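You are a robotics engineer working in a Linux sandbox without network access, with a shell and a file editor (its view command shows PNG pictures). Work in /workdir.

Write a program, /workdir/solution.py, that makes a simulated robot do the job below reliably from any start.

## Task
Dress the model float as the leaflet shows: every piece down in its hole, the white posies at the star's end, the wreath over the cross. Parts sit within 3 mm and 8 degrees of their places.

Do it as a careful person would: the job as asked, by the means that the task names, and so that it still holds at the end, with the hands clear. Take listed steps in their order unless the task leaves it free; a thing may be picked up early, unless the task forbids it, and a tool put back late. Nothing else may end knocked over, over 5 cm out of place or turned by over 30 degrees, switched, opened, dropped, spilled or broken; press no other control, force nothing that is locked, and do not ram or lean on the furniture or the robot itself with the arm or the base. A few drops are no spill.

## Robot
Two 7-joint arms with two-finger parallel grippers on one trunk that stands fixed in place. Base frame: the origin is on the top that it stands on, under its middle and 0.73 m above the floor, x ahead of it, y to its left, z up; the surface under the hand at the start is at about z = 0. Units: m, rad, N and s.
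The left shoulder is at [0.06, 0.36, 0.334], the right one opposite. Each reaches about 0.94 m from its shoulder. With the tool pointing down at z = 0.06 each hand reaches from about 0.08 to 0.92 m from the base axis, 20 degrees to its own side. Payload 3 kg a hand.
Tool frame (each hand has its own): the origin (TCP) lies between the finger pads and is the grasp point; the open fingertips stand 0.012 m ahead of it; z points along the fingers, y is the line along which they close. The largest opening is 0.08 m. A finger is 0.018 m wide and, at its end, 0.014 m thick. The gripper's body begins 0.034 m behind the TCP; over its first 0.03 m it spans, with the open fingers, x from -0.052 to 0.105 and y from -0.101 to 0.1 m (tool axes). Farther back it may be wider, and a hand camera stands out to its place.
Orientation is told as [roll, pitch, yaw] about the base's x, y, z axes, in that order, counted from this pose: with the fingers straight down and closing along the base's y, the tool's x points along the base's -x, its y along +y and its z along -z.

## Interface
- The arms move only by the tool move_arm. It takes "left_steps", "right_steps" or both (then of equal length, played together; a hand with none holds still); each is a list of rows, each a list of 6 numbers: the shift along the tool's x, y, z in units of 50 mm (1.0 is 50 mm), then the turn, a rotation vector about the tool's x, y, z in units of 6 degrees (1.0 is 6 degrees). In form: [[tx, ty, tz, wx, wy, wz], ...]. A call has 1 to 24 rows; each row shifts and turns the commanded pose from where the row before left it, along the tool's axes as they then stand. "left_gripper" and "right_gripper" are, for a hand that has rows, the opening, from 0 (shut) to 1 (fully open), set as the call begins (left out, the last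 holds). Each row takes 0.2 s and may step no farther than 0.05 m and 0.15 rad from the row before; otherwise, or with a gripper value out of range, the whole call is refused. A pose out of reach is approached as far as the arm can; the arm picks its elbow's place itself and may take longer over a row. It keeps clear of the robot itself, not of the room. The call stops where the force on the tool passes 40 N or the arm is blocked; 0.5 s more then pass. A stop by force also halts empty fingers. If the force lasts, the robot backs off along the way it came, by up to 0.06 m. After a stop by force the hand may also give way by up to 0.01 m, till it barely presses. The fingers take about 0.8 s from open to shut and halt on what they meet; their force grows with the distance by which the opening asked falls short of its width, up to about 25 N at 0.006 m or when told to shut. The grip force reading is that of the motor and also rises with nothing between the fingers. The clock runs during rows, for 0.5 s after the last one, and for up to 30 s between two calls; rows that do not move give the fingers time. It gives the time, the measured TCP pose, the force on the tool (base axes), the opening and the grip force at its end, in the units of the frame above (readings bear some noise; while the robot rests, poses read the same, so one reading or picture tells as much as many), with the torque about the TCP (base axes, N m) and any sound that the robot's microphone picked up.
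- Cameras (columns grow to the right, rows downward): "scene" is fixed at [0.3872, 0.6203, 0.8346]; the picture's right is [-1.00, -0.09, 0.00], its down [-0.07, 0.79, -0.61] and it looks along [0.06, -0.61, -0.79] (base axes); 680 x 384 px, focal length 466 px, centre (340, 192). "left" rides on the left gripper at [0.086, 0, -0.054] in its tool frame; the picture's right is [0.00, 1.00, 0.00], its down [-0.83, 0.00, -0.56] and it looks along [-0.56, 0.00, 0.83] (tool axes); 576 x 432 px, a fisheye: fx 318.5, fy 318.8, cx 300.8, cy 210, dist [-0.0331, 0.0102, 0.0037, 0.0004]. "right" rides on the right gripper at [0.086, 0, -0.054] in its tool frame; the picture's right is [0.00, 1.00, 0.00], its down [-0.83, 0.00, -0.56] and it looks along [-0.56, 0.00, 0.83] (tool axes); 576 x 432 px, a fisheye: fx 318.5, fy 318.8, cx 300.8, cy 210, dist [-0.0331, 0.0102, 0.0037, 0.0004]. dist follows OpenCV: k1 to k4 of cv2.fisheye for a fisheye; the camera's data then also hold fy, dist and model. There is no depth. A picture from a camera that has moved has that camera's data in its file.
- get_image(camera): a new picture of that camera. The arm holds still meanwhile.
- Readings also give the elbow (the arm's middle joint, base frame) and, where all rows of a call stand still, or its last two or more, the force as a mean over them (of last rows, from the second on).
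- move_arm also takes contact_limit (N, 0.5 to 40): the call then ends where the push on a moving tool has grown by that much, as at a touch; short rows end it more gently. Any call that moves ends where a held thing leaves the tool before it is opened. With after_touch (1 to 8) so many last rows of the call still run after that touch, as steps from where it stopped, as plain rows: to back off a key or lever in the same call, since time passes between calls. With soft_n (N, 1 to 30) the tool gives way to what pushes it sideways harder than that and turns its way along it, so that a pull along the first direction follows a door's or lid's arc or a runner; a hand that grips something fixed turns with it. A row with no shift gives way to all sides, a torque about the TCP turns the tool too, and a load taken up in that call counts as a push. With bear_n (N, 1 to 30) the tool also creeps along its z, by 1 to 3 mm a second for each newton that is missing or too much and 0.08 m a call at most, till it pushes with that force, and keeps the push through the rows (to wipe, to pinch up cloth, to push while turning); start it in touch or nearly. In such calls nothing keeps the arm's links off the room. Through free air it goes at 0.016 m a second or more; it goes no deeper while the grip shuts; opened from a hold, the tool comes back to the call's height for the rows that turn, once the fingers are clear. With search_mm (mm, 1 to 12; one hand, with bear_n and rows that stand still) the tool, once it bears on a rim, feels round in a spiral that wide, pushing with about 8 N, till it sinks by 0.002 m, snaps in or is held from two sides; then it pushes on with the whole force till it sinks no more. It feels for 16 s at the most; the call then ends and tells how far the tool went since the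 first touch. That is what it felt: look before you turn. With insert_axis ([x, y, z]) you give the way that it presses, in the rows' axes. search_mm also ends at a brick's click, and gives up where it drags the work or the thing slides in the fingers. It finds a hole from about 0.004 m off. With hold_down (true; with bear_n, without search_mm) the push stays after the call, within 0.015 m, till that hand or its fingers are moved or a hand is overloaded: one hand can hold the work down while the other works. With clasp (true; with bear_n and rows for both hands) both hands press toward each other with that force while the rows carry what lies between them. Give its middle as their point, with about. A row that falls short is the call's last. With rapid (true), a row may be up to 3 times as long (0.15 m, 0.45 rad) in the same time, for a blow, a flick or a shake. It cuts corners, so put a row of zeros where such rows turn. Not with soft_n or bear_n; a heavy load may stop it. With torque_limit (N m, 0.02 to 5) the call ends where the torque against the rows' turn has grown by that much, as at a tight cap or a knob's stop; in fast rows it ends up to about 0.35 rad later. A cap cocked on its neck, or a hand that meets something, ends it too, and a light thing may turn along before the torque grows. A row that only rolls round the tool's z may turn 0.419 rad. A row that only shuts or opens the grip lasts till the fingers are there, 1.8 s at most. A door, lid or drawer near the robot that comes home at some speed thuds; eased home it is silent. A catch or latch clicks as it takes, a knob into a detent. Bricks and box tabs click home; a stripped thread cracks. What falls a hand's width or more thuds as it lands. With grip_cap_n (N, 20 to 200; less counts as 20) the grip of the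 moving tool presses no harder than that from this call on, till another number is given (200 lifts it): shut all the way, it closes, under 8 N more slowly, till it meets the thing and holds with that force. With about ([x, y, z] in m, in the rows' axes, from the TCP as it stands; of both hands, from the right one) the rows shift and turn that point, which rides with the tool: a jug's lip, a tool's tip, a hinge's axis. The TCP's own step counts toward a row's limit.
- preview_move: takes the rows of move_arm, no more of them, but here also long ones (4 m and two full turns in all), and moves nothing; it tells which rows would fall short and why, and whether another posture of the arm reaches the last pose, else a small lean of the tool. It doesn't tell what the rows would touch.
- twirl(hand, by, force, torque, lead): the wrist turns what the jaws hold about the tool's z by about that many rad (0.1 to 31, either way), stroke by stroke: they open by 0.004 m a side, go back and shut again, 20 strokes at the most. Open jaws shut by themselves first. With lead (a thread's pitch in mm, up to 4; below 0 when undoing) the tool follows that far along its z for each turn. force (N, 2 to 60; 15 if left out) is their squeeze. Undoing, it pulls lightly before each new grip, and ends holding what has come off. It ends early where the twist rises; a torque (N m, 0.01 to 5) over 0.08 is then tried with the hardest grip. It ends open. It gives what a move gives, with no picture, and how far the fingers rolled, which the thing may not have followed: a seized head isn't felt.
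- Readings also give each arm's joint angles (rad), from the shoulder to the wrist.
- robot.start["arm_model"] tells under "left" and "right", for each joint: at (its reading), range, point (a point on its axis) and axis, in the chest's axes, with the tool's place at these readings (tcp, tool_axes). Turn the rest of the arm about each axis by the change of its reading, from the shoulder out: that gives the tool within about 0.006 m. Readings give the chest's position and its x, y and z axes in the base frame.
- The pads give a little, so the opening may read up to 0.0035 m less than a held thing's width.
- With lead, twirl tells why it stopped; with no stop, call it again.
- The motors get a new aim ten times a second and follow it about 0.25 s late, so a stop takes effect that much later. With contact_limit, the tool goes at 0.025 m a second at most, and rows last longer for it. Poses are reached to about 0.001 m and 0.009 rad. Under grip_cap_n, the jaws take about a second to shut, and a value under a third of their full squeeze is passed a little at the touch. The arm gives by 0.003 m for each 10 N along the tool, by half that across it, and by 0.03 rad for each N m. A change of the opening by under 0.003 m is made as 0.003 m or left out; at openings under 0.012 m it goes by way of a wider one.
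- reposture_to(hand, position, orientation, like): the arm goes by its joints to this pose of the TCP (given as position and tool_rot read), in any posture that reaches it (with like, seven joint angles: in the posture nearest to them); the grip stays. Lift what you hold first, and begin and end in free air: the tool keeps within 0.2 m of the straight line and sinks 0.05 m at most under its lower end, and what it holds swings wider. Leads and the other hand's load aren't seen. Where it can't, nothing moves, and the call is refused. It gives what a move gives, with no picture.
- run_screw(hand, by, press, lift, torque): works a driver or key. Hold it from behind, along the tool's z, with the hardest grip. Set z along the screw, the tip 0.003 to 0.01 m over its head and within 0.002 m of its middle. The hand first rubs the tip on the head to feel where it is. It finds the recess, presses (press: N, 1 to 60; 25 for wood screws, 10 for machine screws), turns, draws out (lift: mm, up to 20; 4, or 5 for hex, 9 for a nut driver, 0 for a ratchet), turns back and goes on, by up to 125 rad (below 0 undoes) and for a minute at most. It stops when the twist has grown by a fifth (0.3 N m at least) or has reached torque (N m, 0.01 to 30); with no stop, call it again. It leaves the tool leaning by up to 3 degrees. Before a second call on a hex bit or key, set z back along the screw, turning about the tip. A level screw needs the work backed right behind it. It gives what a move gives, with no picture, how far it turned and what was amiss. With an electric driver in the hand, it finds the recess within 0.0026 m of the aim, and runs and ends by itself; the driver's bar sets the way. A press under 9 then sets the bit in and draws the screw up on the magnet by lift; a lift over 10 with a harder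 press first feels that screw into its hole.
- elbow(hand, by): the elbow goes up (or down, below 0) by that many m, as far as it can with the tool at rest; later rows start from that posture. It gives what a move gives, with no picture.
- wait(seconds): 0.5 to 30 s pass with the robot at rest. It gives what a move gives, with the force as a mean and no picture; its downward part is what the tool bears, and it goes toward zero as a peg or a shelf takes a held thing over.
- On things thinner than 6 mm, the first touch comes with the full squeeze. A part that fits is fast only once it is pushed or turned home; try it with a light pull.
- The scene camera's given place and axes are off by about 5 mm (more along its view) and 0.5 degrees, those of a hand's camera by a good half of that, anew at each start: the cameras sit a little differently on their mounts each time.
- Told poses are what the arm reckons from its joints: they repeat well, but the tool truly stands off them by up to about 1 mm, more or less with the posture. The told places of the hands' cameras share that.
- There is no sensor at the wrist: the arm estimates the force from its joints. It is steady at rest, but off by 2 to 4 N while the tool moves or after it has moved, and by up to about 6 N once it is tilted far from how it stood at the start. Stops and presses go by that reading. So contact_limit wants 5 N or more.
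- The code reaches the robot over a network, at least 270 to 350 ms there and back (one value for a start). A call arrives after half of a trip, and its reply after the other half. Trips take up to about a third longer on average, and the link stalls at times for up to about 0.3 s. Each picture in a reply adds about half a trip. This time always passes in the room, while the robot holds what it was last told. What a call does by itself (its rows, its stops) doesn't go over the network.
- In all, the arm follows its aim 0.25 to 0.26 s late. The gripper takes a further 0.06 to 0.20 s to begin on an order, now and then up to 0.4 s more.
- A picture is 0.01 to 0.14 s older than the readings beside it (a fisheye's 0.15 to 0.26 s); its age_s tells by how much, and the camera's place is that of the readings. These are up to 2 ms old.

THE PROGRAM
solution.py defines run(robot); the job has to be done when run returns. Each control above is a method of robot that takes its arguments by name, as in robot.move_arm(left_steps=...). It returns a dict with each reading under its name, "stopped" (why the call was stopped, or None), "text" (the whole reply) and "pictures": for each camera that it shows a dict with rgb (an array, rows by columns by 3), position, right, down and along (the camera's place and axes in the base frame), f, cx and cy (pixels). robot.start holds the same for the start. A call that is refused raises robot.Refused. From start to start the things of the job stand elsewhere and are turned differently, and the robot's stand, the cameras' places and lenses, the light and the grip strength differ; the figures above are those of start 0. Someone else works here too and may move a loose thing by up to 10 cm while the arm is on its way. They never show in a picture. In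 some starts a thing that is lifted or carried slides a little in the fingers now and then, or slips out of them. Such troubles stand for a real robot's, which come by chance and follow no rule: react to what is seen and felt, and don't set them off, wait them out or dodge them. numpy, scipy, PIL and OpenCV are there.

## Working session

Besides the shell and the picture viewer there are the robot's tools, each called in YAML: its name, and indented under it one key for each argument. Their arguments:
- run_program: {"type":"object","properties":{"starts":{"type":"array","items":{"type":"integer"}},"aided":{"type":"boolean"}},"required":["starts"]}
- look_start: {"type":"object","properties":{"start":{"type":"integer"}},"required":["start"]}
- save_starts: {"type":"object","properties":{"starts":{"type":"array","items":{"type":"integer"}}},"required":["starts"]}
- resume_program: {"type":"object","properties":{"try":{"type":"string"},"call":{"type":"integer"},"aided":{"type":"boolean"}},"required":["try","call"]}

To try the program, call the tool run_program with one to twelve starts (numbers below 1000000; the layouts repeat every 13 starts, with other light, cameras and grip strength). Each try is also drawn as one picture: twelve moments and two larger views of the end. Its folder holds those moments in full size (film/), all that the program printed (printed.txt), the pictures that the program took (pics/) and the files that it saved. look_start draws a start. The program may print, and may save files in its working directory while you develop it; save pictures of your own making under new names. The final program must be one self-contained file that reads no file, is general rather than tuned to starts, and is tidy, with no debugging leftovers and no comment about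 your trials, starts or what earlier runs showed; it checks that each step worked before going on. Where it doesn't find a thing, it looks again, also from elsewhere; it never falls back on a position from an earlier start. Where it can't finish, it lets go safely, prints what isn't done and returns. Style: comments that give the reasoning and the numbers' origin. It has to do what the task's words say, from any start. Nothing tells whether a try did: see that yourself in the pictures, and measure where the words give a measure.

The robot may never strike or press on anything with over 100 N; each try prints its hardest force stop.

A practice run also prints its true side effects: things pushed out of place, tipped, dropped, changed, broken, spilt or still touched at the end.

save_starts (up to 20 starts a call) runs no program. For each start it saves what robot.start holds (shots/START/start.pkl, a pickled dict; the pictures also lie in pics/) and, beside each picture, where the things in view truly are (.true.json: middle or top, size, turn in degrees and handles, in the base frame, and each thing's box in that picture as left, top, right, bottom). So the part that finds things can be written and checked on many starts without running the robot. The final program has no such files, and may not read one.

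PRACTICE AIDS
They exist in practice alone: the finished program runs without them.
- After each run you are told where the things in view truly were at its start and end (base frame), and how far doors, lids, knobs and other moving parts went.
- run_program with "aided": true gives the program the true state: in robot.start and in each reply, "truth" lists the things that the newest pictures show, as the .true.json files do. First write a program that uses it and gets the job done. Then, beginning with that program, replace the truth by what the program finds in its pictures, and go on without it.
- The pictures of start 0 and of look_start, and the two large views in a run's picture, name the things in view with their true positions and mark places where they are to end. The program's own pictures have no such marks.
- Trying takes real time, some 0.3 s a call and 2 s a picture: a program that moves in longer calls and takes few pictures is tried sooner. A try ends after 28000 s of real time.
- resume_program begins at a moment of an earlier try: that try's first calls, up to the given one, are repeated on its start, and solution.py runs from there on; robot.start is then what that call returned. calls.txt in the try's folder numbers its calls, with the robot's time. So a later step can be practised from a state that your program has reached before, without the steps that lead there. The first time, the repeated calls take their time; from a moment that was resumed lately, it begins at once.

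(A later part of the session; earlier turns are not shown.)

```bash
cd /workdir && sed -n 1,330p src/60_plans.py
```

```text
# ---------------------------------------------------------------- paths

def forearm_is_clear(arm, q, heights, margin=0.01):
    """For n postures: whether the forearm keeps off the things on the table."""
    return heights.room(arm.balls(q)[:, :7], LINK + margin).min(1) > LINK + margin - 0.01


def keeps_off_stand(arm, q):
    hand = carry(arm.forward(q)[0], ROUGH_HAND[ROUGH_HAND[:, 2] < -0.1])
    return (KEEP_OUT_MAP.room(arm.balls(q)[:, :7], LINK - 0.015).min(1) > 0.04) & (KEEP_OUT_MAP.room(hand, 0).min(1) > 0)


def gap_to_post(arm, q):
    """For n postures: how far the arm stays from the trunk's post; there its links count as 15 mm thinner than their balls."""
    return np.linalg.norm(arm.balls(q)[..., :2], axis=2).min(1) - LINK + 0.015


def nears_post(arm, q):
    """For n postures: whether the robot's guard may bar them for the trunk's post."""
    hand = carry(arm.forward(q)[0], ROUGH_HAND)
    return (gap_to_post(arm, q) < 0.01) | (np.linalg.norm(hand[..., :2], axis=2).min(1) < 0.05)


def arm_is_clear(arm, q, heights):
    return forearm_is_clear(arm, q, heights) & keeps_off_stand(arm, q)


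def bulk(load):
    """Points on the hand and on what it holds, in the tool frame."""
    return ROUGH_HAND if load is None else np.vstack([ROUGH_HAND, carry(load.T, load.model.cloud[::5])])


def gap_between(arm, q, other_q):
    """For n postures of both arms: the least distance between them and what they hold, roughly."""
    tools, others = arm.forward(q)[0], arm.other.forward(other_q)[0]
    mine, theirs = arm.balls(q), arm.other.balls(other_q)
    gaps = [np.linalg.norm(mine[:, :, None] - theirs[:, None], axis=-1).min((1, 2)) - 2 * LINK]
    for own, balls, hand, load in ((tools, mine, others, arm.load), (others, theirs, tools, arm.other.load)):
        gaps.append(OPEN_HAND.distance(carry(inv(hand), balls)).min(1) - LINK)
        if np.linalg.norm((own - hand)[:, :3, 3], axis=1).min() < 0.4:
            gaps.append(OPEN_HAND.distance(carry(inv(hand) @ own, bulk(load)[::2])).min(1))
    return np.min(gaps, axis=0)


def find_path(arm, posture, heights):
    """The corners of the way across to a posture, at the lowest safe height; it is reached straight up and left straight down."""
    ends, points, other = np.array([arm.joints, posture]), bulk(arm.load), arm.other.joints[None]
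    tools = np.array([arm.tool, arm.forward(ends)[0][1]])
    levels = tools[:, 2, 3].min() + np.array([0, 0.03, 0.06, 0.1, 0.14, 0.18, 0.23, 0.28, 0.34, 0.42])

    def lifted(T, q):
        return arm.solve(shifted(T, np.outer(np.maximum(levels - T[..., 2, 3], 0), UP)), q)

    (ups, spare_up), (downs, spare_down) = lifted(tools[0], ends[0]), lifted(tools[1], ends[1])
    middles, spare_middle = lifted(arm.forward((ups + downs) / 2)[0], (ups + downs) / 2)
    fair = np.flatnonzero((spare_up > 0) & (spare_down > 0))
    # If the even way is barred, one that swings out through the arm's home may be free, or one whose sag is lifted.
    ways = [[ups[k], downs[k]] for k in fair]
    ways += [[ups[k], np.r_[home(arm)[:6], (ups[k, 6] + downs[k, 6]) / 2], downs[k]] for k in fair]
    ways += [[ups[k], middles[k], downs[k]] for k in fair if spare_middle[k] > 0]
    best, best_gap = None, -np.inf
    for corners in ways:
        q = evenly(corners)
        swept = carry(arm.forward(q)[0], points)
        # The arm lags by a quarter second, which cuts 2 cm off the corners.
        if heights.room(swept, 0.025).min() > 0.015 and forearm_is_clear(arm, evenly([*corners, posture]), heights).all():
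            # The robot guards against meeting itself, but may then refuse; so of the ways, the one with most room is taken.
            gap = gap_between(arm, evenly([ends[0], *corners, posture]), other).min()
            gap -= 0.1 * (KEEP_OUT_MAP.room(swept, 0).min() < 0 or not keeps_off_stand(arm, q).all())
            # Round its post the robot may take a way of its own, which swings wider and sinks by up to 5 cm.
            gap -= 0.1 * (nears_post(arm, q).any() and heights.room(swept, 0.08).min() < 0.06)
            gap -= 0.05 * (not forearm_is_clear(arm, q, heights, 0.035).all())  # the elbow may drift by that much
            if gap > best_gap + 0.005:
                best, best_gap = corners, gap
            # A load isn't taken on a long, high way round for the sake of the last centimetres.
            if gap > min(0.027 if arm.load else 0.05, gap_between(arm, ends, other).min() - 0.005):
                break
    if best is None:
        raise Hitch(f"the {arm.side} arm has no free way")
    return best


def ways_out(arm, heights):
    """Poses near by, the best first, that lift a boxed-in hand away from the robot itself. It turns where a joint nears its end."""
    shifts, now = RANDOM.uniform((-0.06, -0.06, 0), (0.06, 0.06, 0.08), (300, 3)), arm.joints
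    ends = np.clip(arm.solve(shifted(arm.tool, shifts), now)[0],
                   np.minimum(arm.range[:, 0] + 0.15, now), np.maximum(arm.range[:, 1] - 0.15, now))
    merit = shifts[:, 2] - 0.3 * np.linalg.norm(shifts[:, :2], axis=1)
    for q in ((now + ends) / 2, ends):
        gap = np.minimum(gap_between(arm, q, arm.other.joints[None]), gap_to_post(arm, q))
        room = heights.room(carry(arm.forward(q)[0], bulk(arm.load)), 5 * MM).min(1)
        merit += np.minimum(gap, 0.05) + 5 * np.minimum(room, 0.01) + 0.1 * forearm_is_clear(arm, q, heights)
    return arm.forward(ends[np.argsort(-merit)[:40:5]])[0]


def home(arm):
    """The posture in which an arm waits: drawn in, high on its own side and out of the other's way."""
    return np.array([arm.turn_toward(arm.points[0] + (0.9, 0.42 * arm.sign, 0)), -0.6, 0, 2.5, 0, 1.25, arm.REST[6]])


def near_foot(arm, tools):
    return np.linalg.norm(tools[..., :2, 3] - arm.points[0, :2], axis=-1) < 0.3


def waiting_postures(arm, tools):
    """The postures at home while the other hand is at these poses.

    Near this arm's foot, its wide shoulder is turned out of the way, and the third joint undoes the first one's
    turn. The upper arm keeps some lean: upright, the two joints would line up and the robot couldn't tell them apart.
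    """
    turn = np.clip(arm.turn_toward(tools[:, :3, 3]) - home(arm)[0], -2.6, 2.6)
    tucked = np.outer(turn, (1, 0, -1, 0, 0, 0, 0)) + np.outer(np.cos(turn), (0, 0, 0, 0.3, 0, 0, 0)) + (0, 0.3, 0, -0.6, 0, 0, 0)
    return home(arm) + tucked * near_foot(arm, tools)[:, None]


def reachable(arm, tools, heights):
    """How far the joints stay from their ends, at the poses and 8 cm above them (below 0: the arm can't be there), and the postures."""
    spares, postures = np.full(len(tools), -np.inf), np.zeros((len(tools), 7))
    waiting, open_ = waiting_postures(arm.other, tools), np.arange(len(tools))
    for swivel in (0, -0.7, 0.7, 2.2):
        q, spare = arm.solve(tools[open_], q if swivel > 1 else None, swivel)
        above, spare_above = arm.solve(raised(tools[open_], 0.08), q)
        spare = np.min([spare, spare_above, q[:, 3] - 0.7], axis=0)  # the arm is straight at 0.47, and needs a centimetre in hand
        spare[np.abs(q[:, 2]) > 1.3] = -1                            # beyond, the shoulder has flipped over
        # The robot's guard wants a few centimetres round the other arm and the trunk's post: 6 cm counts as 0.4 rad, which is plenty.
        post = gap_to_post(arm, q)
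        room = 0.04 + 6 * np.minimum(gap_between(arm, q, waiting[open_]), post)
        room = np.where(forearm_is_clear(arm, q, heights, 0.035), room, np.minimum(room, 0.18))
        room = np.where(arm_is_clear(arm, q, heights) & forearm_is_clear(arm, above, heights), room, -1)
        room[(tools[open_, 0, 3] < -0.02) & (tools[open_, 1, 3] * arm.sign < 0)] = -1  # wound round the post, it couldn't get back
        worth = np.minimum(spare, room) - 0.035 * min(abs(swivel), 1.5)
        better = worth > spares[open_]
        spares[open_[better]], postures[open_[better]] = worth[better], q[better]
        # Laying the elbow over may win room; far over it is laid only to take the forearm past the post.
        cramped = (spare > 0) & (room < np.minimum(spare, 0.3)) & ((swivel != 0.7) | (post < 0.045))
        open_, q = open_[cramped], q[cramped]
        if not len(open_):
            break
    return spares, postures


def heading_of(tool):
    """The way that the hand's camera faces."""
    return np.arctan2(-tool[0, 1], tool[1, 1])


def viewpoint(arm, target, heading, lean, distance, heights, scenery=None):
    """A tool pose from which the camera looks at the target, as near to the wish as the arm and the things allow."""
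    turn, tilt = np.mgrid[-np.pi:np.pi:24j, -0.6:0.6:5j].reshape(2, -1)
    turn -= turn[np.abs(turn).argmin()]
    looking_down = np.array([[0, 1, 0], [1, 0, 0], [0, 0, -1]])
    axes = rot(np.outer(heading + turn, UP)) @ rot(np.outer(lean + tilt, (0, -1, 0))) @ looking_down
    reach = np.full(len(turn), float(distance))
    for _ in range(4):
        tools = pose(target - axes[:, :, 2] * reach[:, None], axes) @ inv(CAMERA)
        short = 0.017 - heights.room(carry(tools, bulk(arm.load)), 0.025).min(1)
        reach += np.clip(short + MM, 0, 0.2) / -axes[:, 2, 2]
    spare, q = reachable(arm, tools, heights)
    merit = -np.abs(turn) - 5 * tilt ** 2 - 8 * reach + 2 * np.minimum(spare, 0.4)
    if scenery:
        sight = target - axes[:, None, :, 2] * np.arange(0.05, 0.25, 0.01)[:, None]
        merit -= 3 * (np.minimum(scenery.room(sight, 0), KEEP_OUT_MAP.room(sight, 0)).min(1) < 0)
    good = (spare > 0.12) & (short < 0) & (KEEP_OUT_MAP.room(carry(tools, bulk(arm.load)), 0.02).min(1) > 0)
    if not good.any():
        raise Hitch(f"the {arm.side} camera can't be brought over that spot")
    return tools[np.argmax(np.where(good, merit, -np.inf))]


def clear_above(tool, load, heights, least):
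    """The pose raised by so much at least, and till the hand and its load are over all that is near."""
    return raised(tool, max(least, 0.017 - heights.room(carry(tool, bulk(load)), 0.025).min()))


# ---------------------------------------------------------------- grips

FINGER_GAP = 3.5 * MM  # on each side of a piece; its place is known to a millimetre or so


class Site:
    """A place for the pads: the TCP's height on the piece's axis, the width there, and the way the fingers close.

    `across` is "x" or "y" of the piece, "round" for any way round the axis, or "z" for end to end.
    The mound has 16 "facets"; held by the ridges between them, it would roll in the pads.
    """

    def __init__(self, role, height, width, across):
        self.role, self.height, self.width, self.across = role, height * MM, width * MM, across
        self.opening = min(self.width + 2 * FINGER_GAP, OPEN)


# A piece can be pushed home by its "head". From its "foot" the other hand can take its head.
# Held by any other site, it can at least be laid down where there is more room.
SITES = {
    "mound": [Site("head", 14, 54, "facets"), Site("head", 21.5, 53, "facets"), Site("foot", -14, 17.6, "x"), Site("foot", -14, 17.6, "y")],
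    "knocker": [Site("head", 23, 12, "y"), Site("foot", -2, 42, "x"), Site("other", 8.5, 41, "z")],
    "candlestick": [Site("head", 31, 18, "round"), Site("foot", 1.5, 23.5, "round"), Site("foot", -4, 23.5, "round"),
                    Site("other", 14, 52, "z")],
    "white posy": [Site("head", 45, 29, "round"), Site("foot", 17, 22.5, "round"), Site("other", 24, 72, "z")],
    "lantern": [Site("head", 50, 28, "round"), Site("foot", 23, 24, "round"), Site("foot", 1.5, 23.5, "round")],
    "taper": [Site("head", 34, 12, "round"), Site("foot", 0, 12, "round")],
    # The lip of the cross's finial, at 111 mm, must lie on the pads' faces: on their edge it hooks.
    "cross": [Site("head", 109.5, 13, "x"), Site("head", 100, 12, "y"), Site("foot", 15, 12, "x")],
    "wreath": [Site("head", 14, 40, "round")],
}
SITES["pink posy"] = SITES["white posy"]
PITCHES = {"head": [0] + [s * p for p in range(10, 51, 10) for s in (-1, 1)],
           "foot": [s * p for p in range(60, 181, 15) for s in (-1, 1)], "other": [0]}
RUN_IN = 0.025  # the last stretch to a piece goes along the fingers
SHALLOWEST = 9 * MM  # the fingertips have to pass a round piece's axis by 3 mm, or they squeeze it out


def grips_at(kind, site, turn_step, pitches):
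    """Tool poses in the piece's frame. At pitch 0 the fingers point along the axis, from the head to the pin."""
    if site.across == "z":
        frames = [rot(UP * a) @ rot((s * np.pi / 2, 0, 0)) for a in np.arange(0, 360, turn_step) * DEG for s in (-1, 1)]
        pitches = [0]
    else:
        turns = {"round": np.arange(0, 360, turn_step), "facets": np.arange(11.25, 360, 22.5), "y": (0, 180), "x": (90, 270)}[site.across]
        frames = [rot(UP * a * DEG) @ FINGERS_DOWN for a in turns]
    pitched = pose((0, 0, site.height), np.array(frames)[None] @ rot(np.outer(pitches, (0, DEG, 0)))[:, None])
    # The piece must not touch the palm, nor the fingers while they stand open.
    hand = Model(gripper_solids(site.opening), spacing=None)
    fits = hand.distance(carry(inv(pitched[:, 0]), MODELS[kind].cloud)).min(1) > 1.5 * MM
    return pitched[fits].reshape(-1, 4, 4)


def ahead(T, by):
    """The pose moved along the fingers."""
    return T @ pose(np.multiply.outer(by, UP))


def gap_between_hands(load, grips):
    """How near the other hand comes to the one with the load, on its way to these poses in that one's frame."""
    hand = Model(gripper_solids(load.opening), spacing=None)
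    points = np.vstack([fingers(SITES[load.kind][0].opening, 4), BODY[::4]])
    return np.min([hand.distance(carry(ahead(grips, -back), points)).min(-1) for back in (0, 0.02, 0.04, 0.06)], axis=0)


def plan_handover(giver, load, scene):
    """Poses for both hands at which the other one can take the load by its head."""
    taker, heights = giver.other, scene.safe_heights()
    grips = load.T @ grips_at(load.kind, SITES[load.kind][0], 15, [0, -12, 12])
    gaps = gap_between_hands(load, grips)
    grips = grips[gaps >= min(gaps.max(), 6 * MM) - 0.1 * MM]
    if gaps.max() < 3 * MM:
        return []
    # Draw places between the arms, with the piece's head leaning to the taker.
    n = 1200
    lean = rot(UP * (taker.sign * np.pi / 2 + RANDOM.uniform(-1.6, 1.6, (n, 1)))) @ rot(np.outer(RANDOM.uniform(0, 1.7, n), (0, 1, 0)))
    pieces = pose(RANDOM.uniform((0.34, -0.16, 0.15), (0.6, 0.16, 0.36), (n, 3)), lean @ rot(UP * RANDOM.uniform(-np.pi, np.pi, (n, 1))))
    gives = pieces @ inv(load.T)
    gives = gives[(gives[:, 2, 2] < 0.1) & (gives[:, 1, 2] * taker.sign > 0.2)]
    gives = np.repeat(gives, 4, axis=0)
    takes = gives @ grips[RANDOM.integers(len(grips), size=len(gives))]
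    low = np.minimum(heights.room(carry(gives, bulk(load)), 0.025).min(1), heights.room(carry(takes, ROUGH_HAND), 0.025).min(1))
    gives, takes = gives[low > 0.03], takes[low > 0.03]
    if not len(gives):
        return []
    (q_give, spare_give), (q_take, spare_take) = giver.solve(gives), taker.solve(takes)
    spare = np.minimum(spare_give, spare_take)
    for arm, tools, q in ((giver, gives, q_give), (taker, takes, q_take)):
        drawn_back, spare_there = arm.solve(ahead(tools, -0.1), q)
        spare = np.where(nears_post(arm, drawn_back), -1, np.minimum(spare, spare_there))
    links = np.linalg.norm(giver.balls(q_give)[:, :, None] - taker.balls(q_take)[:, None], axis=-1).min((1, 2))
    good = (spare > 0.15) & (links > 2 * LINK + 0.05) & arm_is_clear(giver, q_give, heights) & arm_is_clear(taker, q_take, heights)
    strain = ((q_give - giver.REST) ** 2 + (q_take - taker.REST) ** 2) @ (giver.PULL + 0.03)
    # Should it drop, a piece may bounce and roll about as far as it fell: so it should be low, and that far from the table's edge.
    fall, to_edge = takes[:, 2, 3], scene.table.inside_by(takes[:, :3, 3])
    merit = np.minimum(spare, 0.5) - 0.2 * strain - 2 * fall - 4 * np.maximum(fall - to_edge, 0)
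    return [(gives[k], takes[k]) for k in np.argsort(-merit) if good[k]][:6]


def plan_place(arm, load, goal, near, wide):
    """The best tool pose that puts the load at the goal or turned alike, or None. `near` is a fine map of that spot.

    A piece drops its last millimetres by itself if the fingertips touch down first. One that is
    already in the fingers gets more leeway, lest a millimetre of error undo the plan it was taken by.
    """
    count, taken = TURNS[load.kind] or 36, load is arm.load
    tools = goal @ pose((0, 0, 0), rot(np.outer(np.arange(count) * 2 * np.pi / count, UP))) @ inv(load.T)
    if tools[0, 2, 2] > -np.cos((62 if taken else 56) * DEG):
        return None
    margin = clearance(near, raised(tools, (4.5 if taken else 2) * MM), load.opening)
    spare, q = reachable(arm, tools, wide)
    merit = 200 * np.minimum(margin, 6 * MM) + 2 * np.minimum(spare, 0.5) - 0.2 * np.abs(q[:, 6] - arm.joints[6])
    good = (margin >= (1 if taken else 2) * MM) & (spare > (0.08 if taken else 0.14))
    return tools[np.argmax(np.where(good, merit, -np.inf))] if good.any() else None


def squareness(site, piece_axes, tool_axes):
    """The direction in the piece that the fingers should close along, of those that the site allows the nearest."""
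    closing = tool_axes[..., :, 1]
    axis = piece_axes[:, "xyz".find(site.across)]  # "round" and "facets" give the last, z
    along = (closing @ axis)[..., None]
    return unit(along * axis if site.across in "xyz" else closing - along * axis)


def askew_grips(piece, site, heights):
    """Tool poses and openings that fit into corners where the hand can't line up with the piece.

    The fingers close up to 42 degrees off square, and the piece turns square as they shut. Each row of
    numbers is the hand's lean and heading, the grip's shift along the piece, and how much less deep it is.
    """
    cloud = carry(piece.T, piece.model.cloud)

    def grips(rows):
        tools = ahead(pose(carry(piece.T, np.outer(site.height + rows[:, 3], UP)), leaning(rows)), -rows[:, 4])
        x, y, z = np.abs(carry(inv(tools), cloud) + (0, 0, 0.1)).T
        passed = (x < 11.5 * MM) & (z < 0.114)
        openings = 2 * ((y * passed).max(0) + FINGER_GAP)
        skew = angle(squareness(site, piece.T[:3, :3], tools[:, :3, :3]), tools[:, :3, 1])
        return tools, openings, skew, (skew < 42 * DEG) & (openings < OPEN) & ~((z < 0.068) & (x < 56 * MM)).any(0)

    def merit_of(rows):
        tools, openings, skew, fits = grips(rows)
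        merit = -3 * skew - np.hypot(rows[:, 0], rows[:, 1]) - 60 * np.abs(rows[:, 3]) - 80 * rows[:, 4]
        body, tips = carry(tools[fits], BODY[::3]), carry(tools[fits], fingers(openings[fits], 4))
        body = np.concatenate([body, body[:, ::2] - RUN_IN * tools[fits, None, :3, 2]], 1)
        for margin, weight in ((3 * MM, 3), (4.5 * MM, 1)):
            short = np.hstack([margin + MM - heights.room(body, margin), 1.8 * MM - heights.room(tips, margin)])
            merit[fits] -= weight * np.sqrt(np.clip(short / (5 * MM), 0, 1).sum(1))
        return np.where(fits, merit, -np.inf)

    slide, shallow = 0 if site.across == "z" else 5 * MM, 12 * MM if site.across in "xy" else SHALLOWEST
    tools, openings, _, fits = grips(best_of(merit_of, (-0.8, -0.8, -4, -slide, 0), (0.8, 0.8, 4, slide, shallow))[0])
    return tools[fits], openings[fits]


def square_grips(piece, site, heights):
```

```bash
cd /workdir && sed -n 1,330p src/70_job.py
```

```text
# ---------------------------------------------------------------- the job

# The sweep over the table: the spot that a camera looks at, its heading (degrees) and its lean (rad).
# Each part of the table shows in three pictures or more, and the headings differ enough to calibrate by.
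SWEEP = {"right": [(0.66, -0.3, 45, 0), (0.7, -0.15, 0, 0.15), (0.55, -0.38, -45, 0),
                   (0.43, 0, -60, 0.1), (0.43, 0, 45, 0), (0.43, 0.02, 110, 0.3)],
         "left": [(0.3, 0.3, 0, 0.1), (0.45, 0.02, 45, 0), (0.43, 0, -45, 0),
                  (0.4, 0.02, -120, 0.2), (0.15, 0.17, -135, 0.25), (0.2, 0.2, -45, 0)]}
# How far a piece may be from where it was gripped (tool axes), and how far from a guess once it has slid.
# The pads hold it far more truly than one picture can tell its distance or its lean.
FIRM = np.array([1 * MM, 0.7 * MM, 0.1 * MM, 1.5 * DEG, 0.2 * DEG, 2 * DEG])
SLID = np.array([2.5 * MM, 0.7 * MM, 2.5 * MM, 1 * DEG, 5 * DEG, 2 * DEG])
THINNEST = 4 * MM  # the least opening that an 8 mm pin can read
DOUBTS = 3     # poor pictures in a row before a load is laid down; one may be due to a ground of its own colour
PATIENCE = 20  # setbacks in a row before a step is put off
ROUNDS = 2     # times that the steps are gone through
RESCUES = 10   # moves that may be spent on pieces before their turn


def likely_slides(load, backdrops, turn, skew=0.0):
    """The poses that best match the pictures' colours, of those that the load may have slid to. Its own hand's picture is the first.

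    It slides between the pads, and turns about the line that they close along by `turn` at the most.
    One that was gripped askew may still lie off square by about `skew`.
    """
    view, slides = backdrops[0].view, np.zeros((1, 6))
    for draws, spread, count in ((1500, 1, 8), (60, 0.25, 5)) if not skew else ((2500, 1, 12), (100, 0.3, 10), (60, 0.1, 8)):
        slides = np.repeat(slides, draws, axis=0)
        slides += RANDOM.normal(size=slides.shape) * (7 * MM, 0, 11 * MM, 0, turn / 2, skew) * spread
        poses = pose(slides[:, :3], rot(slides[:, 3:])) @ load.gripped
        x, y, z = np.abs(carry(poses, load.model.cloud) - 2 * MM * UP).T
        pinched = ((x < 10 * MM) & (z < 11 * MM) & (y > view.opening / 2 - 2 * MM)).any(0) & (np.abs(slides[:, 4]) < turn)
        best = np.argsort(np.where(pinched, -judge(backdrops, load.model, view.tool @ poses, every=2)[0], np.inf))[:count]
        slides = slides[best]
    return list(view.tool @ poses[best])


class Job:
    def __init__(self, robot):
        readings = dict(robot.start)
        self.arms = left, right = [Arm(robot, side, readings) for side in ("left", "right")]
        left.other, right.other = right, left
        self.scene, self.sure = None, False  # what lies where, and whether that still holds
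        self.setbacks, self.tried = 0, []    # since the last success: their number, and the tool poses that the hand came down to
        self.rescues, self.left_lying = 0, []

    # ------------------------------------------------------------ moving and looking

    def travel(self, arm, posture, heights, opening=None):
        """Take the arm to a posture. The way is planned anew where the robot has put its elbow elsewhere, or was boxed in."""
        for _ in range(8):
            try:
                if arm.go_by(find_path(arm, posture, heights), posture, opening):
                    return
            except Hitch:
                if not arm.is_boxed_in():
                    raise
                arm.try_each(ways_out(arm, self.scene.heights() if self.scene else UNSEEN))
        raise Hitch(f"the {arm.side} arm can't keep to its way")

    def park(self, arm, work, heights):
        """Have the arm wait at home while the other works at a pose. Its shoulder isn't turned with the other hand near it."""
        waiting = waiting_postures(arm, work[None])[0]
        if np.abs(waiting - arm.joints)[:6].max() > 0.4:
            if near_foot(arm, arm.other.tool):
                self.travel(arm.other, home(arm.other), heights)
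            self.travel(arm, waiting, heights)
        arm.parked = True

    def go(self, arm, goal, heights, opening=None, work=None):
        """Take the tool to the goal, in the posture that suits the pose where it will then work."""
        work = goal if work is None else work
        posture, spare = arm.solve(goal[None], reachable(arm, work[None], heights)[1])
        if spare[0] < 0:
            raise Hitch(f"the {arm.side} hand can't reach its aim")
        # An arm that only has to turn its shoulder back does so once this hand has left its foot.
        leaving = near_foot(arm.other, arm.tool) and not near_foot(arm.other, np.array([goal, work])).any()
        if not (leaving and arm.other.parked):
            self.park(arm.other, work, heights)
        self.travel(arm, posture[0], heights, opening)
        self.park(arm.other, work, heights)

    def look(self, arm, expected=None):
        """A picture, in which the load is measured first: it may have slid."""
        view = arm.look()
        if arm.load:
            self.find_load(arm, view, expected)
        view.robot_parts += [holder.held for holder in self.arms if holder.load]
        return view

    def look_at(self, arm, target, heading, lean=0.45, distance=0.2, heights=None):
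        """Take the camera over a target; unless told otherwise, so high that a thing that was moved isn't hit."""
        scenery = None if heights is UNSEEN else self.scene.heights()
        heights, target = heights or self.scene.safe_heights(), np.asarray(target)
        self.go(arm, viewpoint(arm, target, heading, lean, distance, heights, scenery), heights,
                opening=None if arm.load else OPEN)
        return self.look(arm)

    def find_load(self, arm, view, expected):
        load, tool = arm.load, arm.tool
        if arm.width < THINNEST:
            arm.load = None
            raise Trouble(f"the {load.kind} has slipped out of the fingers")
        others = self.scene.around(arm.held, 0)
        best = Fit(load.model, tool @ load.gripped, [view], FIRM, tool, others, spreads=(5, 2.5, 1.5))
        if best.count and best.support < 0.65:
            backdrop = [Backdrop(view, self.scene.table, self.scene.things)]
            # Held by a rim, it may turn by 60 degrees; the small turns are searched apart, lest the large ones crowd them out.
            guesses = likely_slides(load, backdrop, 25 * DEG) + likely_slides(load, backdrop, 75 * DEG)
            guesses += [tool @ pose((0, 0, 0), rot((0, turn * DEG, 0))) @ load.gripped for turn in (-15, 15)]
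            guesses += [tool @ between(load.gripped, load.untouched, share) for share in (0, 0.5, 1)]
            guesses += [] if expected is None else [expected]
            slid = max((Fit(load.model, T, [view], SLID, tool, others, spreads=(6, 4, 2.5, 1.5)) for T in guesses),
                       key=lambda fit: fit.support)
            # So loose a fit finds more edges than a firm one even if nothing has slid, and may then be 3.5 mm off. Hence it
            # has to find a quarter more of the outline; a tenth will do for a small turn that the colours speak for too.
            firm_colours, slid_colours = judge(backdrop, load.model, np.array([best.T, slid.T]))[0]
            likely = slid_colours - firm_colours > 0.05 * abs(firm_colours) and angle(slid.T[:3, 2], best.T[:3, 2]) < 25 * DEG
            if (slid.support > max(best.support + (0.1 if likely else 0.25), 0.5)
                    and not sits_at(load.kind, slid.T, tool @ load.gripped, 3.5 * MM, 4 * DEG)):
                best, load.gripped = slid, inv(tool) @ slid.T
        load.doubts = 0 if best.support > 0.4 else load.doubts + 1
        if best.support > 0.5:  # against a ground of its own colour, a fit is worse than the last one
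            load.T = inv(tool) @ best.T

    def find_load_from_both_hands(self, arm, views):
        """Find a load that its own camera sees end on, and so can't tell the lean of."""
        load, backdrops = arm.load, [Backdrop(view, self.scene.table, self.scene.things) for view in views]
        guesses = [arm.held.T, *likely_slides(load, backdrops, 60 * DEG, 12 * DEG)]
        best = max((Fit(load.model, T, views, FREE, spreads=(6, 4, 2.5, 1.5)) for T in guesses), key=lambda fit: fit.support)
        if best.support > 0.5:
            load.T = load.gripped = inv(arm.tool) @ best.T

    # ------------------------------------------------------------ taking stock

    def survey(self):
        """Look over the whole table from above all that can stand on it, then nearer by for what is still missing."""
        sweeps = {arm: [] for arm in self.arms}
        for arm in self.arms:
            if arm.width < THINNEST:
                arm.load = None
        for arm in self.arms:
            shift = RANDOM.uniform(-25, 25) if self.scene else 0  # a second sweep shouldn't miss what the first did
            for x, y, heading, lean in SWEEP[arm.side]:
                with contextlib.suppress(Hitch):
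                    sweeps[arm].append(self.look_at(arm, (x, y, 0), (heading + shift) * DEG, lean, 0.39, UNSEEN))
            if len(sweeps[arm]) < 4:
                raise Trouble(f"the {arm.side} camera couldn't look over the table")
        views = [view for arm in self.arms for view in sweeps[arm]]
        untuned = [arm for arm in self.arms[::-1] if not arm.calibrated]
        for arm in untuned:
            arm.mount[:], arm.white[:] = np.eye(4), table_colour(sweeps[arm])
        scene = Scene(views, self.arms)
        for arm in untuned:
            calibrate(scene.float, sweeps[arm], arm.mount)
        scene.fit(scene.float, views, spreads=(6, 4, 2, 1))
        backdrops = scene.take_stock(views, self.scene)
        self.scene = scene
        for arm in untuned:
            self.tune(arm, sweeps[arm])
        for piece in list(scene.loose):  # from far off, one end of a lying piece may be taken for the other
            if piece in scene.loose and not scene.holder_of(piece):
                with contextlib.suppress(Trouble):
                    self.find_again(piece)
        for place in scene.hiding_places(backdrops) if scene.lacks() else []:
            if scene.lacks():
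                with contextlib.suppress(Hitch):
                    self.search(place)
        self.sure = True

    def tune(self, arm, far_views):
        """Near views of the float tell a camera's shift on its mount from its turn; far ones alone can't."""
        scene, facing_in = self.scene, -arm.sign * 45 * DEG
        views = [self.look_at(arm, spot(scene.float.T, (0, 0, 0.09)), facing_in + turn * DEG, lean, 0.19, scene.heights())
                 for turn, lean in ((-90, 0.5), (0, 0.3), (90, 0.5))]
        calibrate(scene.float, far_views + views, arm.mount, scene.but(scene.float))
        for view in views:
            scene.confirm([view])
        arm.calibrated = True

    def search(self, place, hunches=()):
        """Look at a place from three sides, with the arm that is half stretched there, and find what lies there anew."""
        scene, views = self.scene, []
        arm = min(self.arms, key=lambda arm: abs(np.linalg.norm((place - arm.points[0])[:2]) - 0.45) + bool(arm.load))
        out = place - arm.points[0]
        for turn in np.array([-80, 0, 80]) + RANDOM.uniform(-25, 25):
            with contextlib.suppress(Hitch):
                views.append(self.look_at(arm, place, np.arctan2(out[1], out[0]) + turn * DEG, 0.35, 0.26))
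        if len(views) < 2:
            raise Hitch(f"the {arm.side} camera can't be brought over that spot")
        scene.confirm(views)
        lying = [piece for piece in scene.loose if not scene.holder_of(piece) and np.linalg.norm((piece.centre - place)[:2]) < 0.05]
        scene.loose = [piece for piece in scene.loose if piece not in lying]
        scene.find_pieces([Backdrop(view, scene.table, scene.things) for view in views], [*hunches, *lying])

    def find_again(self, piece):
        """Find a piece whose pose is in doubt; one that was let go of or pushed may have rolled on."""
        scene = self.scene
        scene.loose.remove(piece)
        missing = scene.missing(piece.kind)
        for _ in range(2):
            with contextlib.suppress(Hitch):
                self.search(piece.centre, [Thing(piece.kind, piece.model, piece.T, FREE)])
            if scene.missing(piece.kind) < missing:
                return
        raise Trouble(f"the {piece.kind} isn't where it was")

    def measure(self, piece, views):
        """Find the piece and what stands near it as this hand's camera sees them."""
        scene = self.scene
        scene.confirm(views[-1:])
        for other in scene.loose:
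            if other is not piece and np.linalg.norm(other.centre - piece.centre) < 0.16:
                fit = Fit(other.model, other.T, views, other.slack / 2, others=scene.around(other))
                if fit.count > 25 and fit.support > 0.55 and (other.slack is FLAT or len(views) > 2):
                    other.T = fit.T
        fit = scene.fit(piece, views[-1:] if piece.slack is FLAT else views, spreads=(6, 4, 2, 1.5))
        if fit.support < 0.35:
            raise Trouble(f"the {piece.kind} isn't where it was")

    def inspect(self):
        """Whether every piece shows in its place, seen from the float's four sides. Those that don't are struck out."""
        scene, views = self.scene, []
        for arm in self.arms:
            for turn in (0, 90):
                views.append(self.look_at(arm, spot(scene.float.T, (0, 0, 0.12)), -arm.sign * (45 + turn) * DEG, 0.6, 0.3))
        scene.confirm(views)
        for place, piece in list(scene.seated.items()):
            fit = Fit(piece.model, piece.T, views, FREE / 2, others=scene.around(piece), spreads=(4, 2, 1.5))
            # A piece in its hole can't be 3 mm off, but such a fit may be; one that isn't in stands 12 mm high.
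            if fit.count > 30 and (fit.support < 0.35 or not sits_at(piece.kind, fit.T, piece.T, 4 * MM)):
                del scene.seated[place]
        return len(scene.seated) == len(PLACES)

    # ------------------------------------------------------------ taking a piece

    def repeats(self, move):
        """How often a move like this one has led nowhere; one at the same spot with another heading counts as a fifth."""
        return sum(1 if angle(T[:3, 0], move.tool[:3, 0]) < 15 * DEG else 0.2 for T in self.tried
                   if np.linalg.norm((T - move.tool)[:3, 3]) < 0.02)

    def best_first(self, moves):
        return sorted(moves, key=lambda move: move.merit - 2.5 * self.repeats(move), reverse=True)

    def choose_pick(self, pieces, places, arms):
        """The best way to take one of the pieces that leads on to one of the places; else one to lay it down by."""
        scene, spare, seen = self.scene, [], set()
        for grips in (square_grips, askew_grips):
            picks = self.best_first([pick for piece in pieces for pick in list_picks(piece, scene.but(piece), arms, grips)])
            fresh = [pick for pick in picks if self.repeats(pick) < 2]
            for pick in fresh if places else []:
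                load = pick.load
                like = (pick.arm, pick.site, *np.round(load.T[:3, 2], 1), round(load.T[2, 3] / (3 * MM)),
                        *np.round(load.T[:3, 0] * bool(TURNS[load.kind]), 1))
                if like not in seen and len(seen) < 40:
                    seen.add(like)
                    if (pick.site.role == "head" and self.choose_place(pick.arm, load, places)
                            or pick.site.role == "foot" and plan_handover(pick.arm, load, scene)):
                        return pick
            spare += picks
            if any(pick.margin > 3 * MM for pick in fresh):
                break
        # It takes an arm that reaches an open place, and a hand that stands across the piece by 40 degrees, to lay it flat.
        room = {arm: resting_places(arm, scene.heights(), scene.table)[1].max() for arm in arms}
        for pick in spare:
            pick.merit += 10 * room[pick.arm] + 4 * min(angle(pick.tool[:3, 2], -pick.piece.T[:3, 2]), 45 * DEG)
        return next(iter(self.best_first(spare)), None)

    def pushes(self, piece, others, arms, rake=None):
        """Ways to shove the piece, the best first. One that stands in a hole is held by its pin."""
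        for strokes in (roomy_strokes, freeing_strokes) if piece.kind == "wreath" or not self.scene.holder_of(piece) else ():
            if pushes := list_pushes(piece, others, arms, self.scene.table, strokes, rake):
                return self.best_first(pushes)
        return []

    def choose_push(self, piece, arms):
        return next(iter(self.pushes(piece, self.scene.but(piece), arms)), None)

    def choose_rake(self, piece):
        """A pick of the cross and a push with it, if its foot can sweep the piece out of a corner that no finger gets into."""
        scene = self.scene
        for cross, arm in itertools.product(scene.loose, self.arms):
            if cross.kind == "cross" and scene.holder_of(cross) and (pick := self.choose_pick([cross], PLACES, [arm])):
                if pushes := self.pushes(piece, [other for other in scene.but(piece) if other is not cross], [arm], pick.load):
                    return pick, pushes[0]
        return None

    def choose_clearing(self, piece):
        """A pick or a push that takes a neighbour out of the hand's way to the piece."""
        scene = self.scene
        fixed, neighbours = [*scene.fixtures, *scene.seated.values()], [other for other in scene.loose if other is not piece]
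        picks = [pick for grips in (square_grips, askew_grips) for pick in list_picks(piece, fixed, self.arms, grips)]
        moves = self.best_first(picks) or self.pushes(piece, fixed, self.arms)
        crowds = sorted((in_the_way(move, neighbours) for move in moves[:60]), key=len)
        for other in dict.fromkeys(other for crowd in crowds for other in crowd):
            if move := self.choose_pick([other], [], self.arms) or self.choose_push(other, self.arms):
                return move
        return None

    def choose_rescue(self, places):
        """A pick or a push for a piece so near the float that what goes in before it would hem it in."""
        scene = self.scene
        for piece in scene.loose if self.rescues < RESCUES else []:
            if piece not in self.left_lying and FLOAT.distance(spot(inv(scene.float.T), piece.centre)) < 0.12:
                step = next(place.step for place in PLACES if place.kind == piece.kind)
                by_then = scene.fixtures + [scene.piece_at(place) for place in PLACES if place.step <= step]
                if not any(pick.margin >= 3 * MM for pick in list_picks(piece, by_then, self.arms)):
                    own = [place for place in places if place.kind == piece.kind]
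                    if move := self.choose_pick([piece], own, self.arms) or self.choose_push(piece, self.arms):
                        self.rescues += 1
                        return move
                self.left_lying.append(piece)
        return None

    def aim(self, move, views):
        """Measure the move's piece, and shift the move along with it. Gives by how much."""
        piece = move.piece
        before, point = piece.T, spot(inv(piece.T), move.tool[:3, 3])
        self.measure(piece, views)
        shift = spot(piece.T - before, point)
        move.tool = shifted(move.tool, shift)
        return np.linalg.norm(shift)

    def hover(self, move, choose):
        """Measure a piece from near by, choose the move anew and bring the hand over its start. Gives that move."""
        arm, piece, scene = move.arm, move.piece, self.scene
        self.tried.append(move.tool)
        # One view places a piece that rests on a known level; a leaning one needs views from several sides.
```

```bash
cd /workdir && sed -n 330,620p src/70_job.py
```

```text
        # One view places a piece that rests on a known level; a leaning one needs views from several sides.
        views = [self.look_at(arm, piece.centre, heading_of(move.tool) + turn * DEG)
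                 for turn in ((0,) if piece.slack is FLAT else (-70, 70, 0))]
        shift = self.aim(move, views)
        for _ in range(3):
            self.tried.pop()
            # A way into a tight corner is found by chance, so the old one is kept if it is still free and no other turns up.
            free = clearance(spot_map(scene.but(piece), piece.centre), np.array([move.start, move.tool]), move.opening).all()
            if not (move := choose() or free and shift < 3 * MM and move):
                raise Hitch(f"seen from near by, the {piece.kind} can't be got at")
            self.tried.append(move.tool)
            self.go(arm, clear_above(move.start, None, scene.heights(), 0.03), scene.heights(), move.opening, move.tool)
            views.append(self.look(arm))
            if (shift := self.aim(move, views)) < 2 * MM:
                break
        return move

    def take(self, pick, places):
        arm, piece = pick.arm, pick.piece
        pick = self.hover(pick, lambda: self.choose_pick([piece], places, [arm]))
        if not arm.feel_to([pick.start, pick.tool]):
            arm.withdraw(ahead(arm.tool, -0.01))
            raise Trouble(f"the hand met something on its way to the {piece.kind}")
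        self.close_on(arm, piece, pick.site, pick.opening, anyhow=self.setbacks and not self.scene.holder_of(piece))
        self.scene.loose.remove(piece)
        arm.withdraw(raised(arm.tool, 0.03))
        self.look(arm)

    def close_on(self, arm, piece, site, opening, anyhow=False):
        """Grip the piece. With `anyhow`, a grip on a thinner part than planned will do to lay it down by."""
        arm.grip(0)
        # The pads give by up to 3.5 mm; a piece that is gripped askew may turn square only once it is lifted.
        as_planned = site.width - 6 * MM < arm.width
        if not (as_planned or anyhow and arm.width > THINNEST) or arm.width > max(site.width + 5 * MM, opening - 4 * MM):
            arm.grip(opening)
            arm.withdraw(ahead(arm.tool, -RUN_IN))
            raise Trouble(f"the fingers didn't close on the {piece.kind} as they should")
        arm.load = Load(piece, arm.tool, site, opening)
        if not as_planned:
            arm.load.tries = []

    def shove(self, push):
        """From over its start, come down beside the piece, make the stroke and lift off."""
        arm, piece = push.arm, push.piece
        if not arm.feel_to([push.tool]):
            arm.withdraw(raised(arm.tool, 0.02))
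            raise Trouble(f"the hand met something on its way down to the {piece.kind}")
        arm.feel_to([shifted(push.tool, push.stroke)])
        piece.T = shifted(piece.T, (arm.tool - push.tool)[:3, 3] * (1, 1, 0))
        back = shifted(arm.tool, -4 * MM * unit(push.stroke))
        arm.follow([back, raised(back, 0.03)], step=0.006, preview=False)

    def push(self, push):
        self.shove(self.hover(push, lambda: self.choose_push(push.piece, [push.arm])))
        self.find_again(push.piece)

    def rake(self, pick, push):
        """Take the cross, sweep the piece along with its foot, and stand the cross back in its hole."""
        arm, scene, piece, planned = pick.arm, self.scene, push.piece, pick.load.T
        self.take(pick, PLACES)
        try:
            if not sits_at("cross", arm.load.T, planned, 2 * MM):
                if not (pushes := self.pushes(piece, scene.but(piece), [arm], arm.load)):
                    raise Hitch(f"the cross doesn't reach the {piece.kind}")
                push, planned = pushes[0], arm.load.T
            self.tried.append(push.tool)
            self.go(arm, clear_above(push.tool, arm.load, scene.safe_heights(), 0.03), scene.safe_heights(), work=push.tool)
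            scene.confirm([self.look(arm)])
            if not sits_at("cross", arm.load.T, planned, 3 * MM):
                raise Hitch("the cross has slid in the fingers")
            self.shove(push)
        finally:
            for _ in range(5):
                with contextlib.suppress(Hitch):
                    self.pass_on([Hole(pick.piece)])
        self.find_again(piece)

    def lay_down(self, arm):
        scene, load = self.scene, arm.load
        tool = plan_rest(arm, load, scene.things, scene.table)
        scene.confirm([self.look_at(arm, spot(tool @ load.T, load.model.centre), heading_of(tool))])
        tool = plan_rest(arm, load, scene.things, scene.table)  # it may have slid on the way
        self.go(arm, clear_above(tool, load, scene.heights(), 0.02), scene.heights(), work=tool)
        arm.feel_to([tool])
        piece, arm.load = arm.held, None
        scene.loose.append(piece)
        arm.grip(max(load.opening, arm.width + 2 * FINGER_GAP))
        arm.withdraw(raised(arm.tool, 0.04))
        self.find_again(piece)

    def hand_over(self, giver, give, take):
        """The other hand takes the piece by its head, from where its own camera sees it."""
        taker, load, site, heights = giver.other, giver.load, SITES[giver.load.kind][0], self.scene.safe_heights()
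        planned, grip = load.T, inv(give @ load.T) @ take
        self.go(giver, give, heights)
        own_view = self.look(giver)
        if not sits_at(load.kind, load.T, planned, 2.5 * MM):
            return  # it has slid, so the meeting is planned anew
        piece, views = giver.held, []
        self.travel(taker, taker.solve(ahead(piece.T @ grip, -0.09)[None], taker.solve(take[None])[0])[0][0], heights, site.opening)
        try:
            for back in (0.035, 0):
                views.append(taker.look())
                fit = Fit(piece.model, giver.held.T, views, np.array([2.5 * MM] * 3 + [0.7 * DEG] * 3), spreads=(6, 4, 2, 1.5))
                piece.T = fit.T if TURNS[load.kind] else turned_like(fit.T, piece.T, 0)
                if fit.support < 0.4 or gap_between_hands(load, inv(giver.tool) @ piece.T @ grip) < MM:
                    self.find_load_from_both_hands(giver, [own_view, views[-1]])
                    raise Hitch(f"the {load.kind} isn't where the {giver.side} hand should hold it")
                if not taker.feel_to([ahead(piece.T @ grip, -back)]):
                    raise Hitch("the hands met")
            self.close_on(taker, piece, site, site.opening)
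        except Trouble:
            del load.tries[len(load.tries) // 2:]  # after two or three such failures it is laid down
            taker.withdraw(ahead(take, -0.1), step=0.02)
            self.look(giver)
            raise
        giver.load = None
        giver.grip(load.opening + 4 * MM)
        giver.withdraw(ahead(giver.tool, -0.08), step=0.02)
        self.look(taker)

    # ------------------------------------------------------------ putting it in

    def choose_place(self, arm, load, places):
        """The first of the places that the load can be put into, and the tool's pose for that."""
        scene = self.scene
        for place in places:
            if place.kind == load.kind:
                goal = scene.goal(place)
                tool = plan_place(arm, load, goal, spot_map(scene.things, goal[:3, 3]), scene.heights())
                if tool is not None:
                    return place, tool
        return None

    def measure_goal(self, place, view):
        """Where the piece is to end as this camera sees it; what carries it stands a little loose in its own hole."""
        scene = self.scene
        scene.confirm([view])
        if not place.on:
            return scene.goal(place)
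        carrier = scene.seated[place.on]
        fit = Fit(carrier.model, carrier.T, [view], PLAY, carrier.T, scene.around(carrier), spreads=(4, 2, 1.5))
        return (fit.T if fit.support > 0.4 else carrier.T) @ inv(place.on.T) @ place.T

    def seat(self, arm, place, tool):
        scene, load = self.scene, arm.load
        scene.confirm([self.look_at(arm, scene.goal(place)[:3, 3], heading_of(tool))])
        if not (choice := self.choose_place(arm, load, [place])):
            return
        goal, tool = scene.goal(place), choice[1]
        near = spot_map(scene.things, goal[:3, 3])
        depth = -near.room(carry(goal, load.model.cloud), MM).min()  # how far it has to go in
        self.go(arm, clear_above(tool, load, scene.heights(), depth + 0.02), scene.heights(), work=tool)
        for lift in (depth + 4 * MM, -2 * MM):
            goal = turned_like(self.measure_goal(place, self.look(arm)), arm.held.T, TURNS[load.kind])
            tool = goal @ flat_pose(0, 0, 0, load.tries[0] * DEG) @ inv(load.T)
            if load.doubts >= DOUBTS or not clearance(near, raised(tool, 6 * MM)[None], load.opening)[0]:
                return  # it has slid, so the way in is planned anew
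            above = raised(tool, max(depth + 4 * MM, arm.tool[2, 3] - tool[2, 3]))
            arm.feel_to([above, raised(tool, lift)], step=0.02 if lift > 0 else 0.004)
        if arm.tool[2, 3] - tool[2, 3] > 5 * MM:  # on the rim it would stand 12 mm high
            if load.kind == "cross":  # it is so long that a spiral would tip it in the pads and leave its foot where it is
                arm.tap_for_hole(tool)
            else:
                arm.feel_for_hole()
        self.look(arm, expected=goal)
        load.tries.pop(0)
        # With its pin half way in, it drops home by itself; the spiral may have left it leaning in the pads.
        miss = inv(goal) @ arm.held.T
        if miss[2, 3] > 6.5 * MM or np.linalg.norm(miss[:2, 3]) > 8 * MM or miss[2, 2] < np.cos(15 * DEG):
            arm.withdraw(raised(arm.tool, depth + 0.02))
            raise Hitch(f"the {load.kind} doesn't go into its place")
        self.let_go(arm, goal, near)
        scene.seat(place)

    def let_go(self, arm, goal, near):
        """Open as wide as there is room for, centre the fingers on the piece so that neither hooks it, and lift them off."""
        load, arm.load = arm.load, None
        piece = inv(arm.tool) @ goal
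        centred = arm.tool @ pose(spot(piece, UP * inv(piece)[2, 3]) * (0, 1, 0))
        openings = np.minimum(load.opening + np.array([0, 5, 10]) * MM, OPEN)
        roomy = clearance(near, np.array([raised(centred, 2 * MM)] * 3), openings) >= 3 * MM
        own = carry(inv(centred) @ goal, load.model.cloud)  # too wide, the fingers would hold the cross by its drapes
        roomy &= [Model(gripper_solids(opening), spacing=None).distance(own).min() > 2 * MM for opening in openings]
        arm.grip(openings[roomy].max(initial=load.opening))
        arm.follow([centred, raised(centred, 0.05)], 0.0125, preview=False)
        if self.scene.shows(load.kind, goal, self.look(arm)):
            return
        arm.grip(0)
        if arm.width < THINNEST:
            raise Trouble(f"the {load.kind} didn't stay in its place")
        arm.load = load
        self.look(arm)
        raise Hitch(f"the {load.kind} has clung to a finger")

    # ------------------------------------------------------------ the whole

    def due(self, step):
        """The step's open places that can be filled; after three setbacks another one comes first."""
        seated = self.scene.seated
        places = [place for place in PLACES if place.step == step and place not in seated and (not place.on or place.on in seated)]
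        turn = self.setbacks // 3 % max(len(places), 1)
        return places[turn:] + places[:turn]

    def pass_on(self, places):
        """Bring a load a step nearer to one of the places, or lay it down. Gives whether there was one."""
        if arm := next((arm for arm in self.arms if arm.load), None):
            wanted = arm.load.doubts < DOUBTS and arm.load.tries and any(place.kind == arm.load.kind for place in places)
            if wanted and (choice := self.choose_place(arm, arm.load, places)):
                self.seat(arm, *choice)
            elif wanted and (meetings := plan_handover(arm, arm.load, self.scene)):
                self.hand_over(arm, *meetings[RANDOM.integers(len(meetings)) if self.setbacks else 0])
            else:
                self.lay_down(arm)
        return arm is not None

    def advance(self, places):
        """Do the next thing toward filling one of the places."""
        scene = self.scene
        if self.pass_on(places):
            return
        pieces = [piece for piece in scene.loose if any(piece.kind == place.kind for place in places)]
        if not pieces:
            self.setbacks += PATIENCE // 3  # three surveys that don't show it are enough
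            raise Trouble(f"no {places[0].kind} is to be seen")
        move = self.choose_rescue(places) or self.choose_pick(pieces, places, self.arms)
        # A tight pick may be what failed, and any pick once the setbacks go on: so every other time a push comes first.
        if isinstance(move, Pick) and self.setbacks % 2 and (move.margin < 3 * MM or self.setbacks > 4):
            move = self.choose_push(move.piece, self.arms) or move
        for piece in pieces:
            move = move or self.choose_push(piece, self.arms) or self.choose_clearing(piece)
        if isinstance(move, Pick):
            self.take(move, places if move.piece in pieces else [])
        elif move:
            self.push(move)
        elif raking := next(filter(None, map(self.choose_rake, pieces)), None):
            self.rake(*raking)
        else:
            self.search(pieces[0].centre)
            raise Hitch(f"the {pieces[0].kind} can't be got at")

    def fill(self, step):
        """Fill the places of one step of the leaflet. After a trouble, and after every fourth hitch, the table is surveyed anew."""
        self.setbacks, self.tried, moves = 0, [], 0
        while self.setbacks < PATIENCE and moves < 3 * PATIENCE:
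            try:
                if not self.sure:
                    self.survey()
                if not (places := self.due(step)):
                    return
                self.advance(places)
                moves += 1
                if len(self.due(step)) < len(places):
                    self.setbacks, self.tried, moves = 0, [], 0
            except (Trouble, ValueError) as trouble:  # the latter is a fit that had nothing to go by
                print(f"Setback: {trouble}.")
                self.setbacks += 1
                self.sure = self.sure and isinstance(trouble, Hitch) and self.setbacks % 4 > 0

    def run(self):
        for _ in range(ROUNDS):
            for step in sorted({place.step for place in PLACES}):
                self.fill(step)
            with contextlib.suppress(Trouble):
                if self.scene and self.inspect():
                    break
            self.sure = False
        for arm in self.arms:
            with contextlib.suppress(Trouble):
                if arm.load:
                    self.lay_down(arm)
            with contextlib.suppress(Trouble):
                self.park(arm, arm.other.tool, UNSEEN)
        left_open = [place.kind for place in PLACES if not self.scene or place not in self.scene.seated]
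        print("Not in place: " + ", ".join(left_open) + "." if left_open else "The float is dressed.")


def run(robot):
    Job(robot).run()
```

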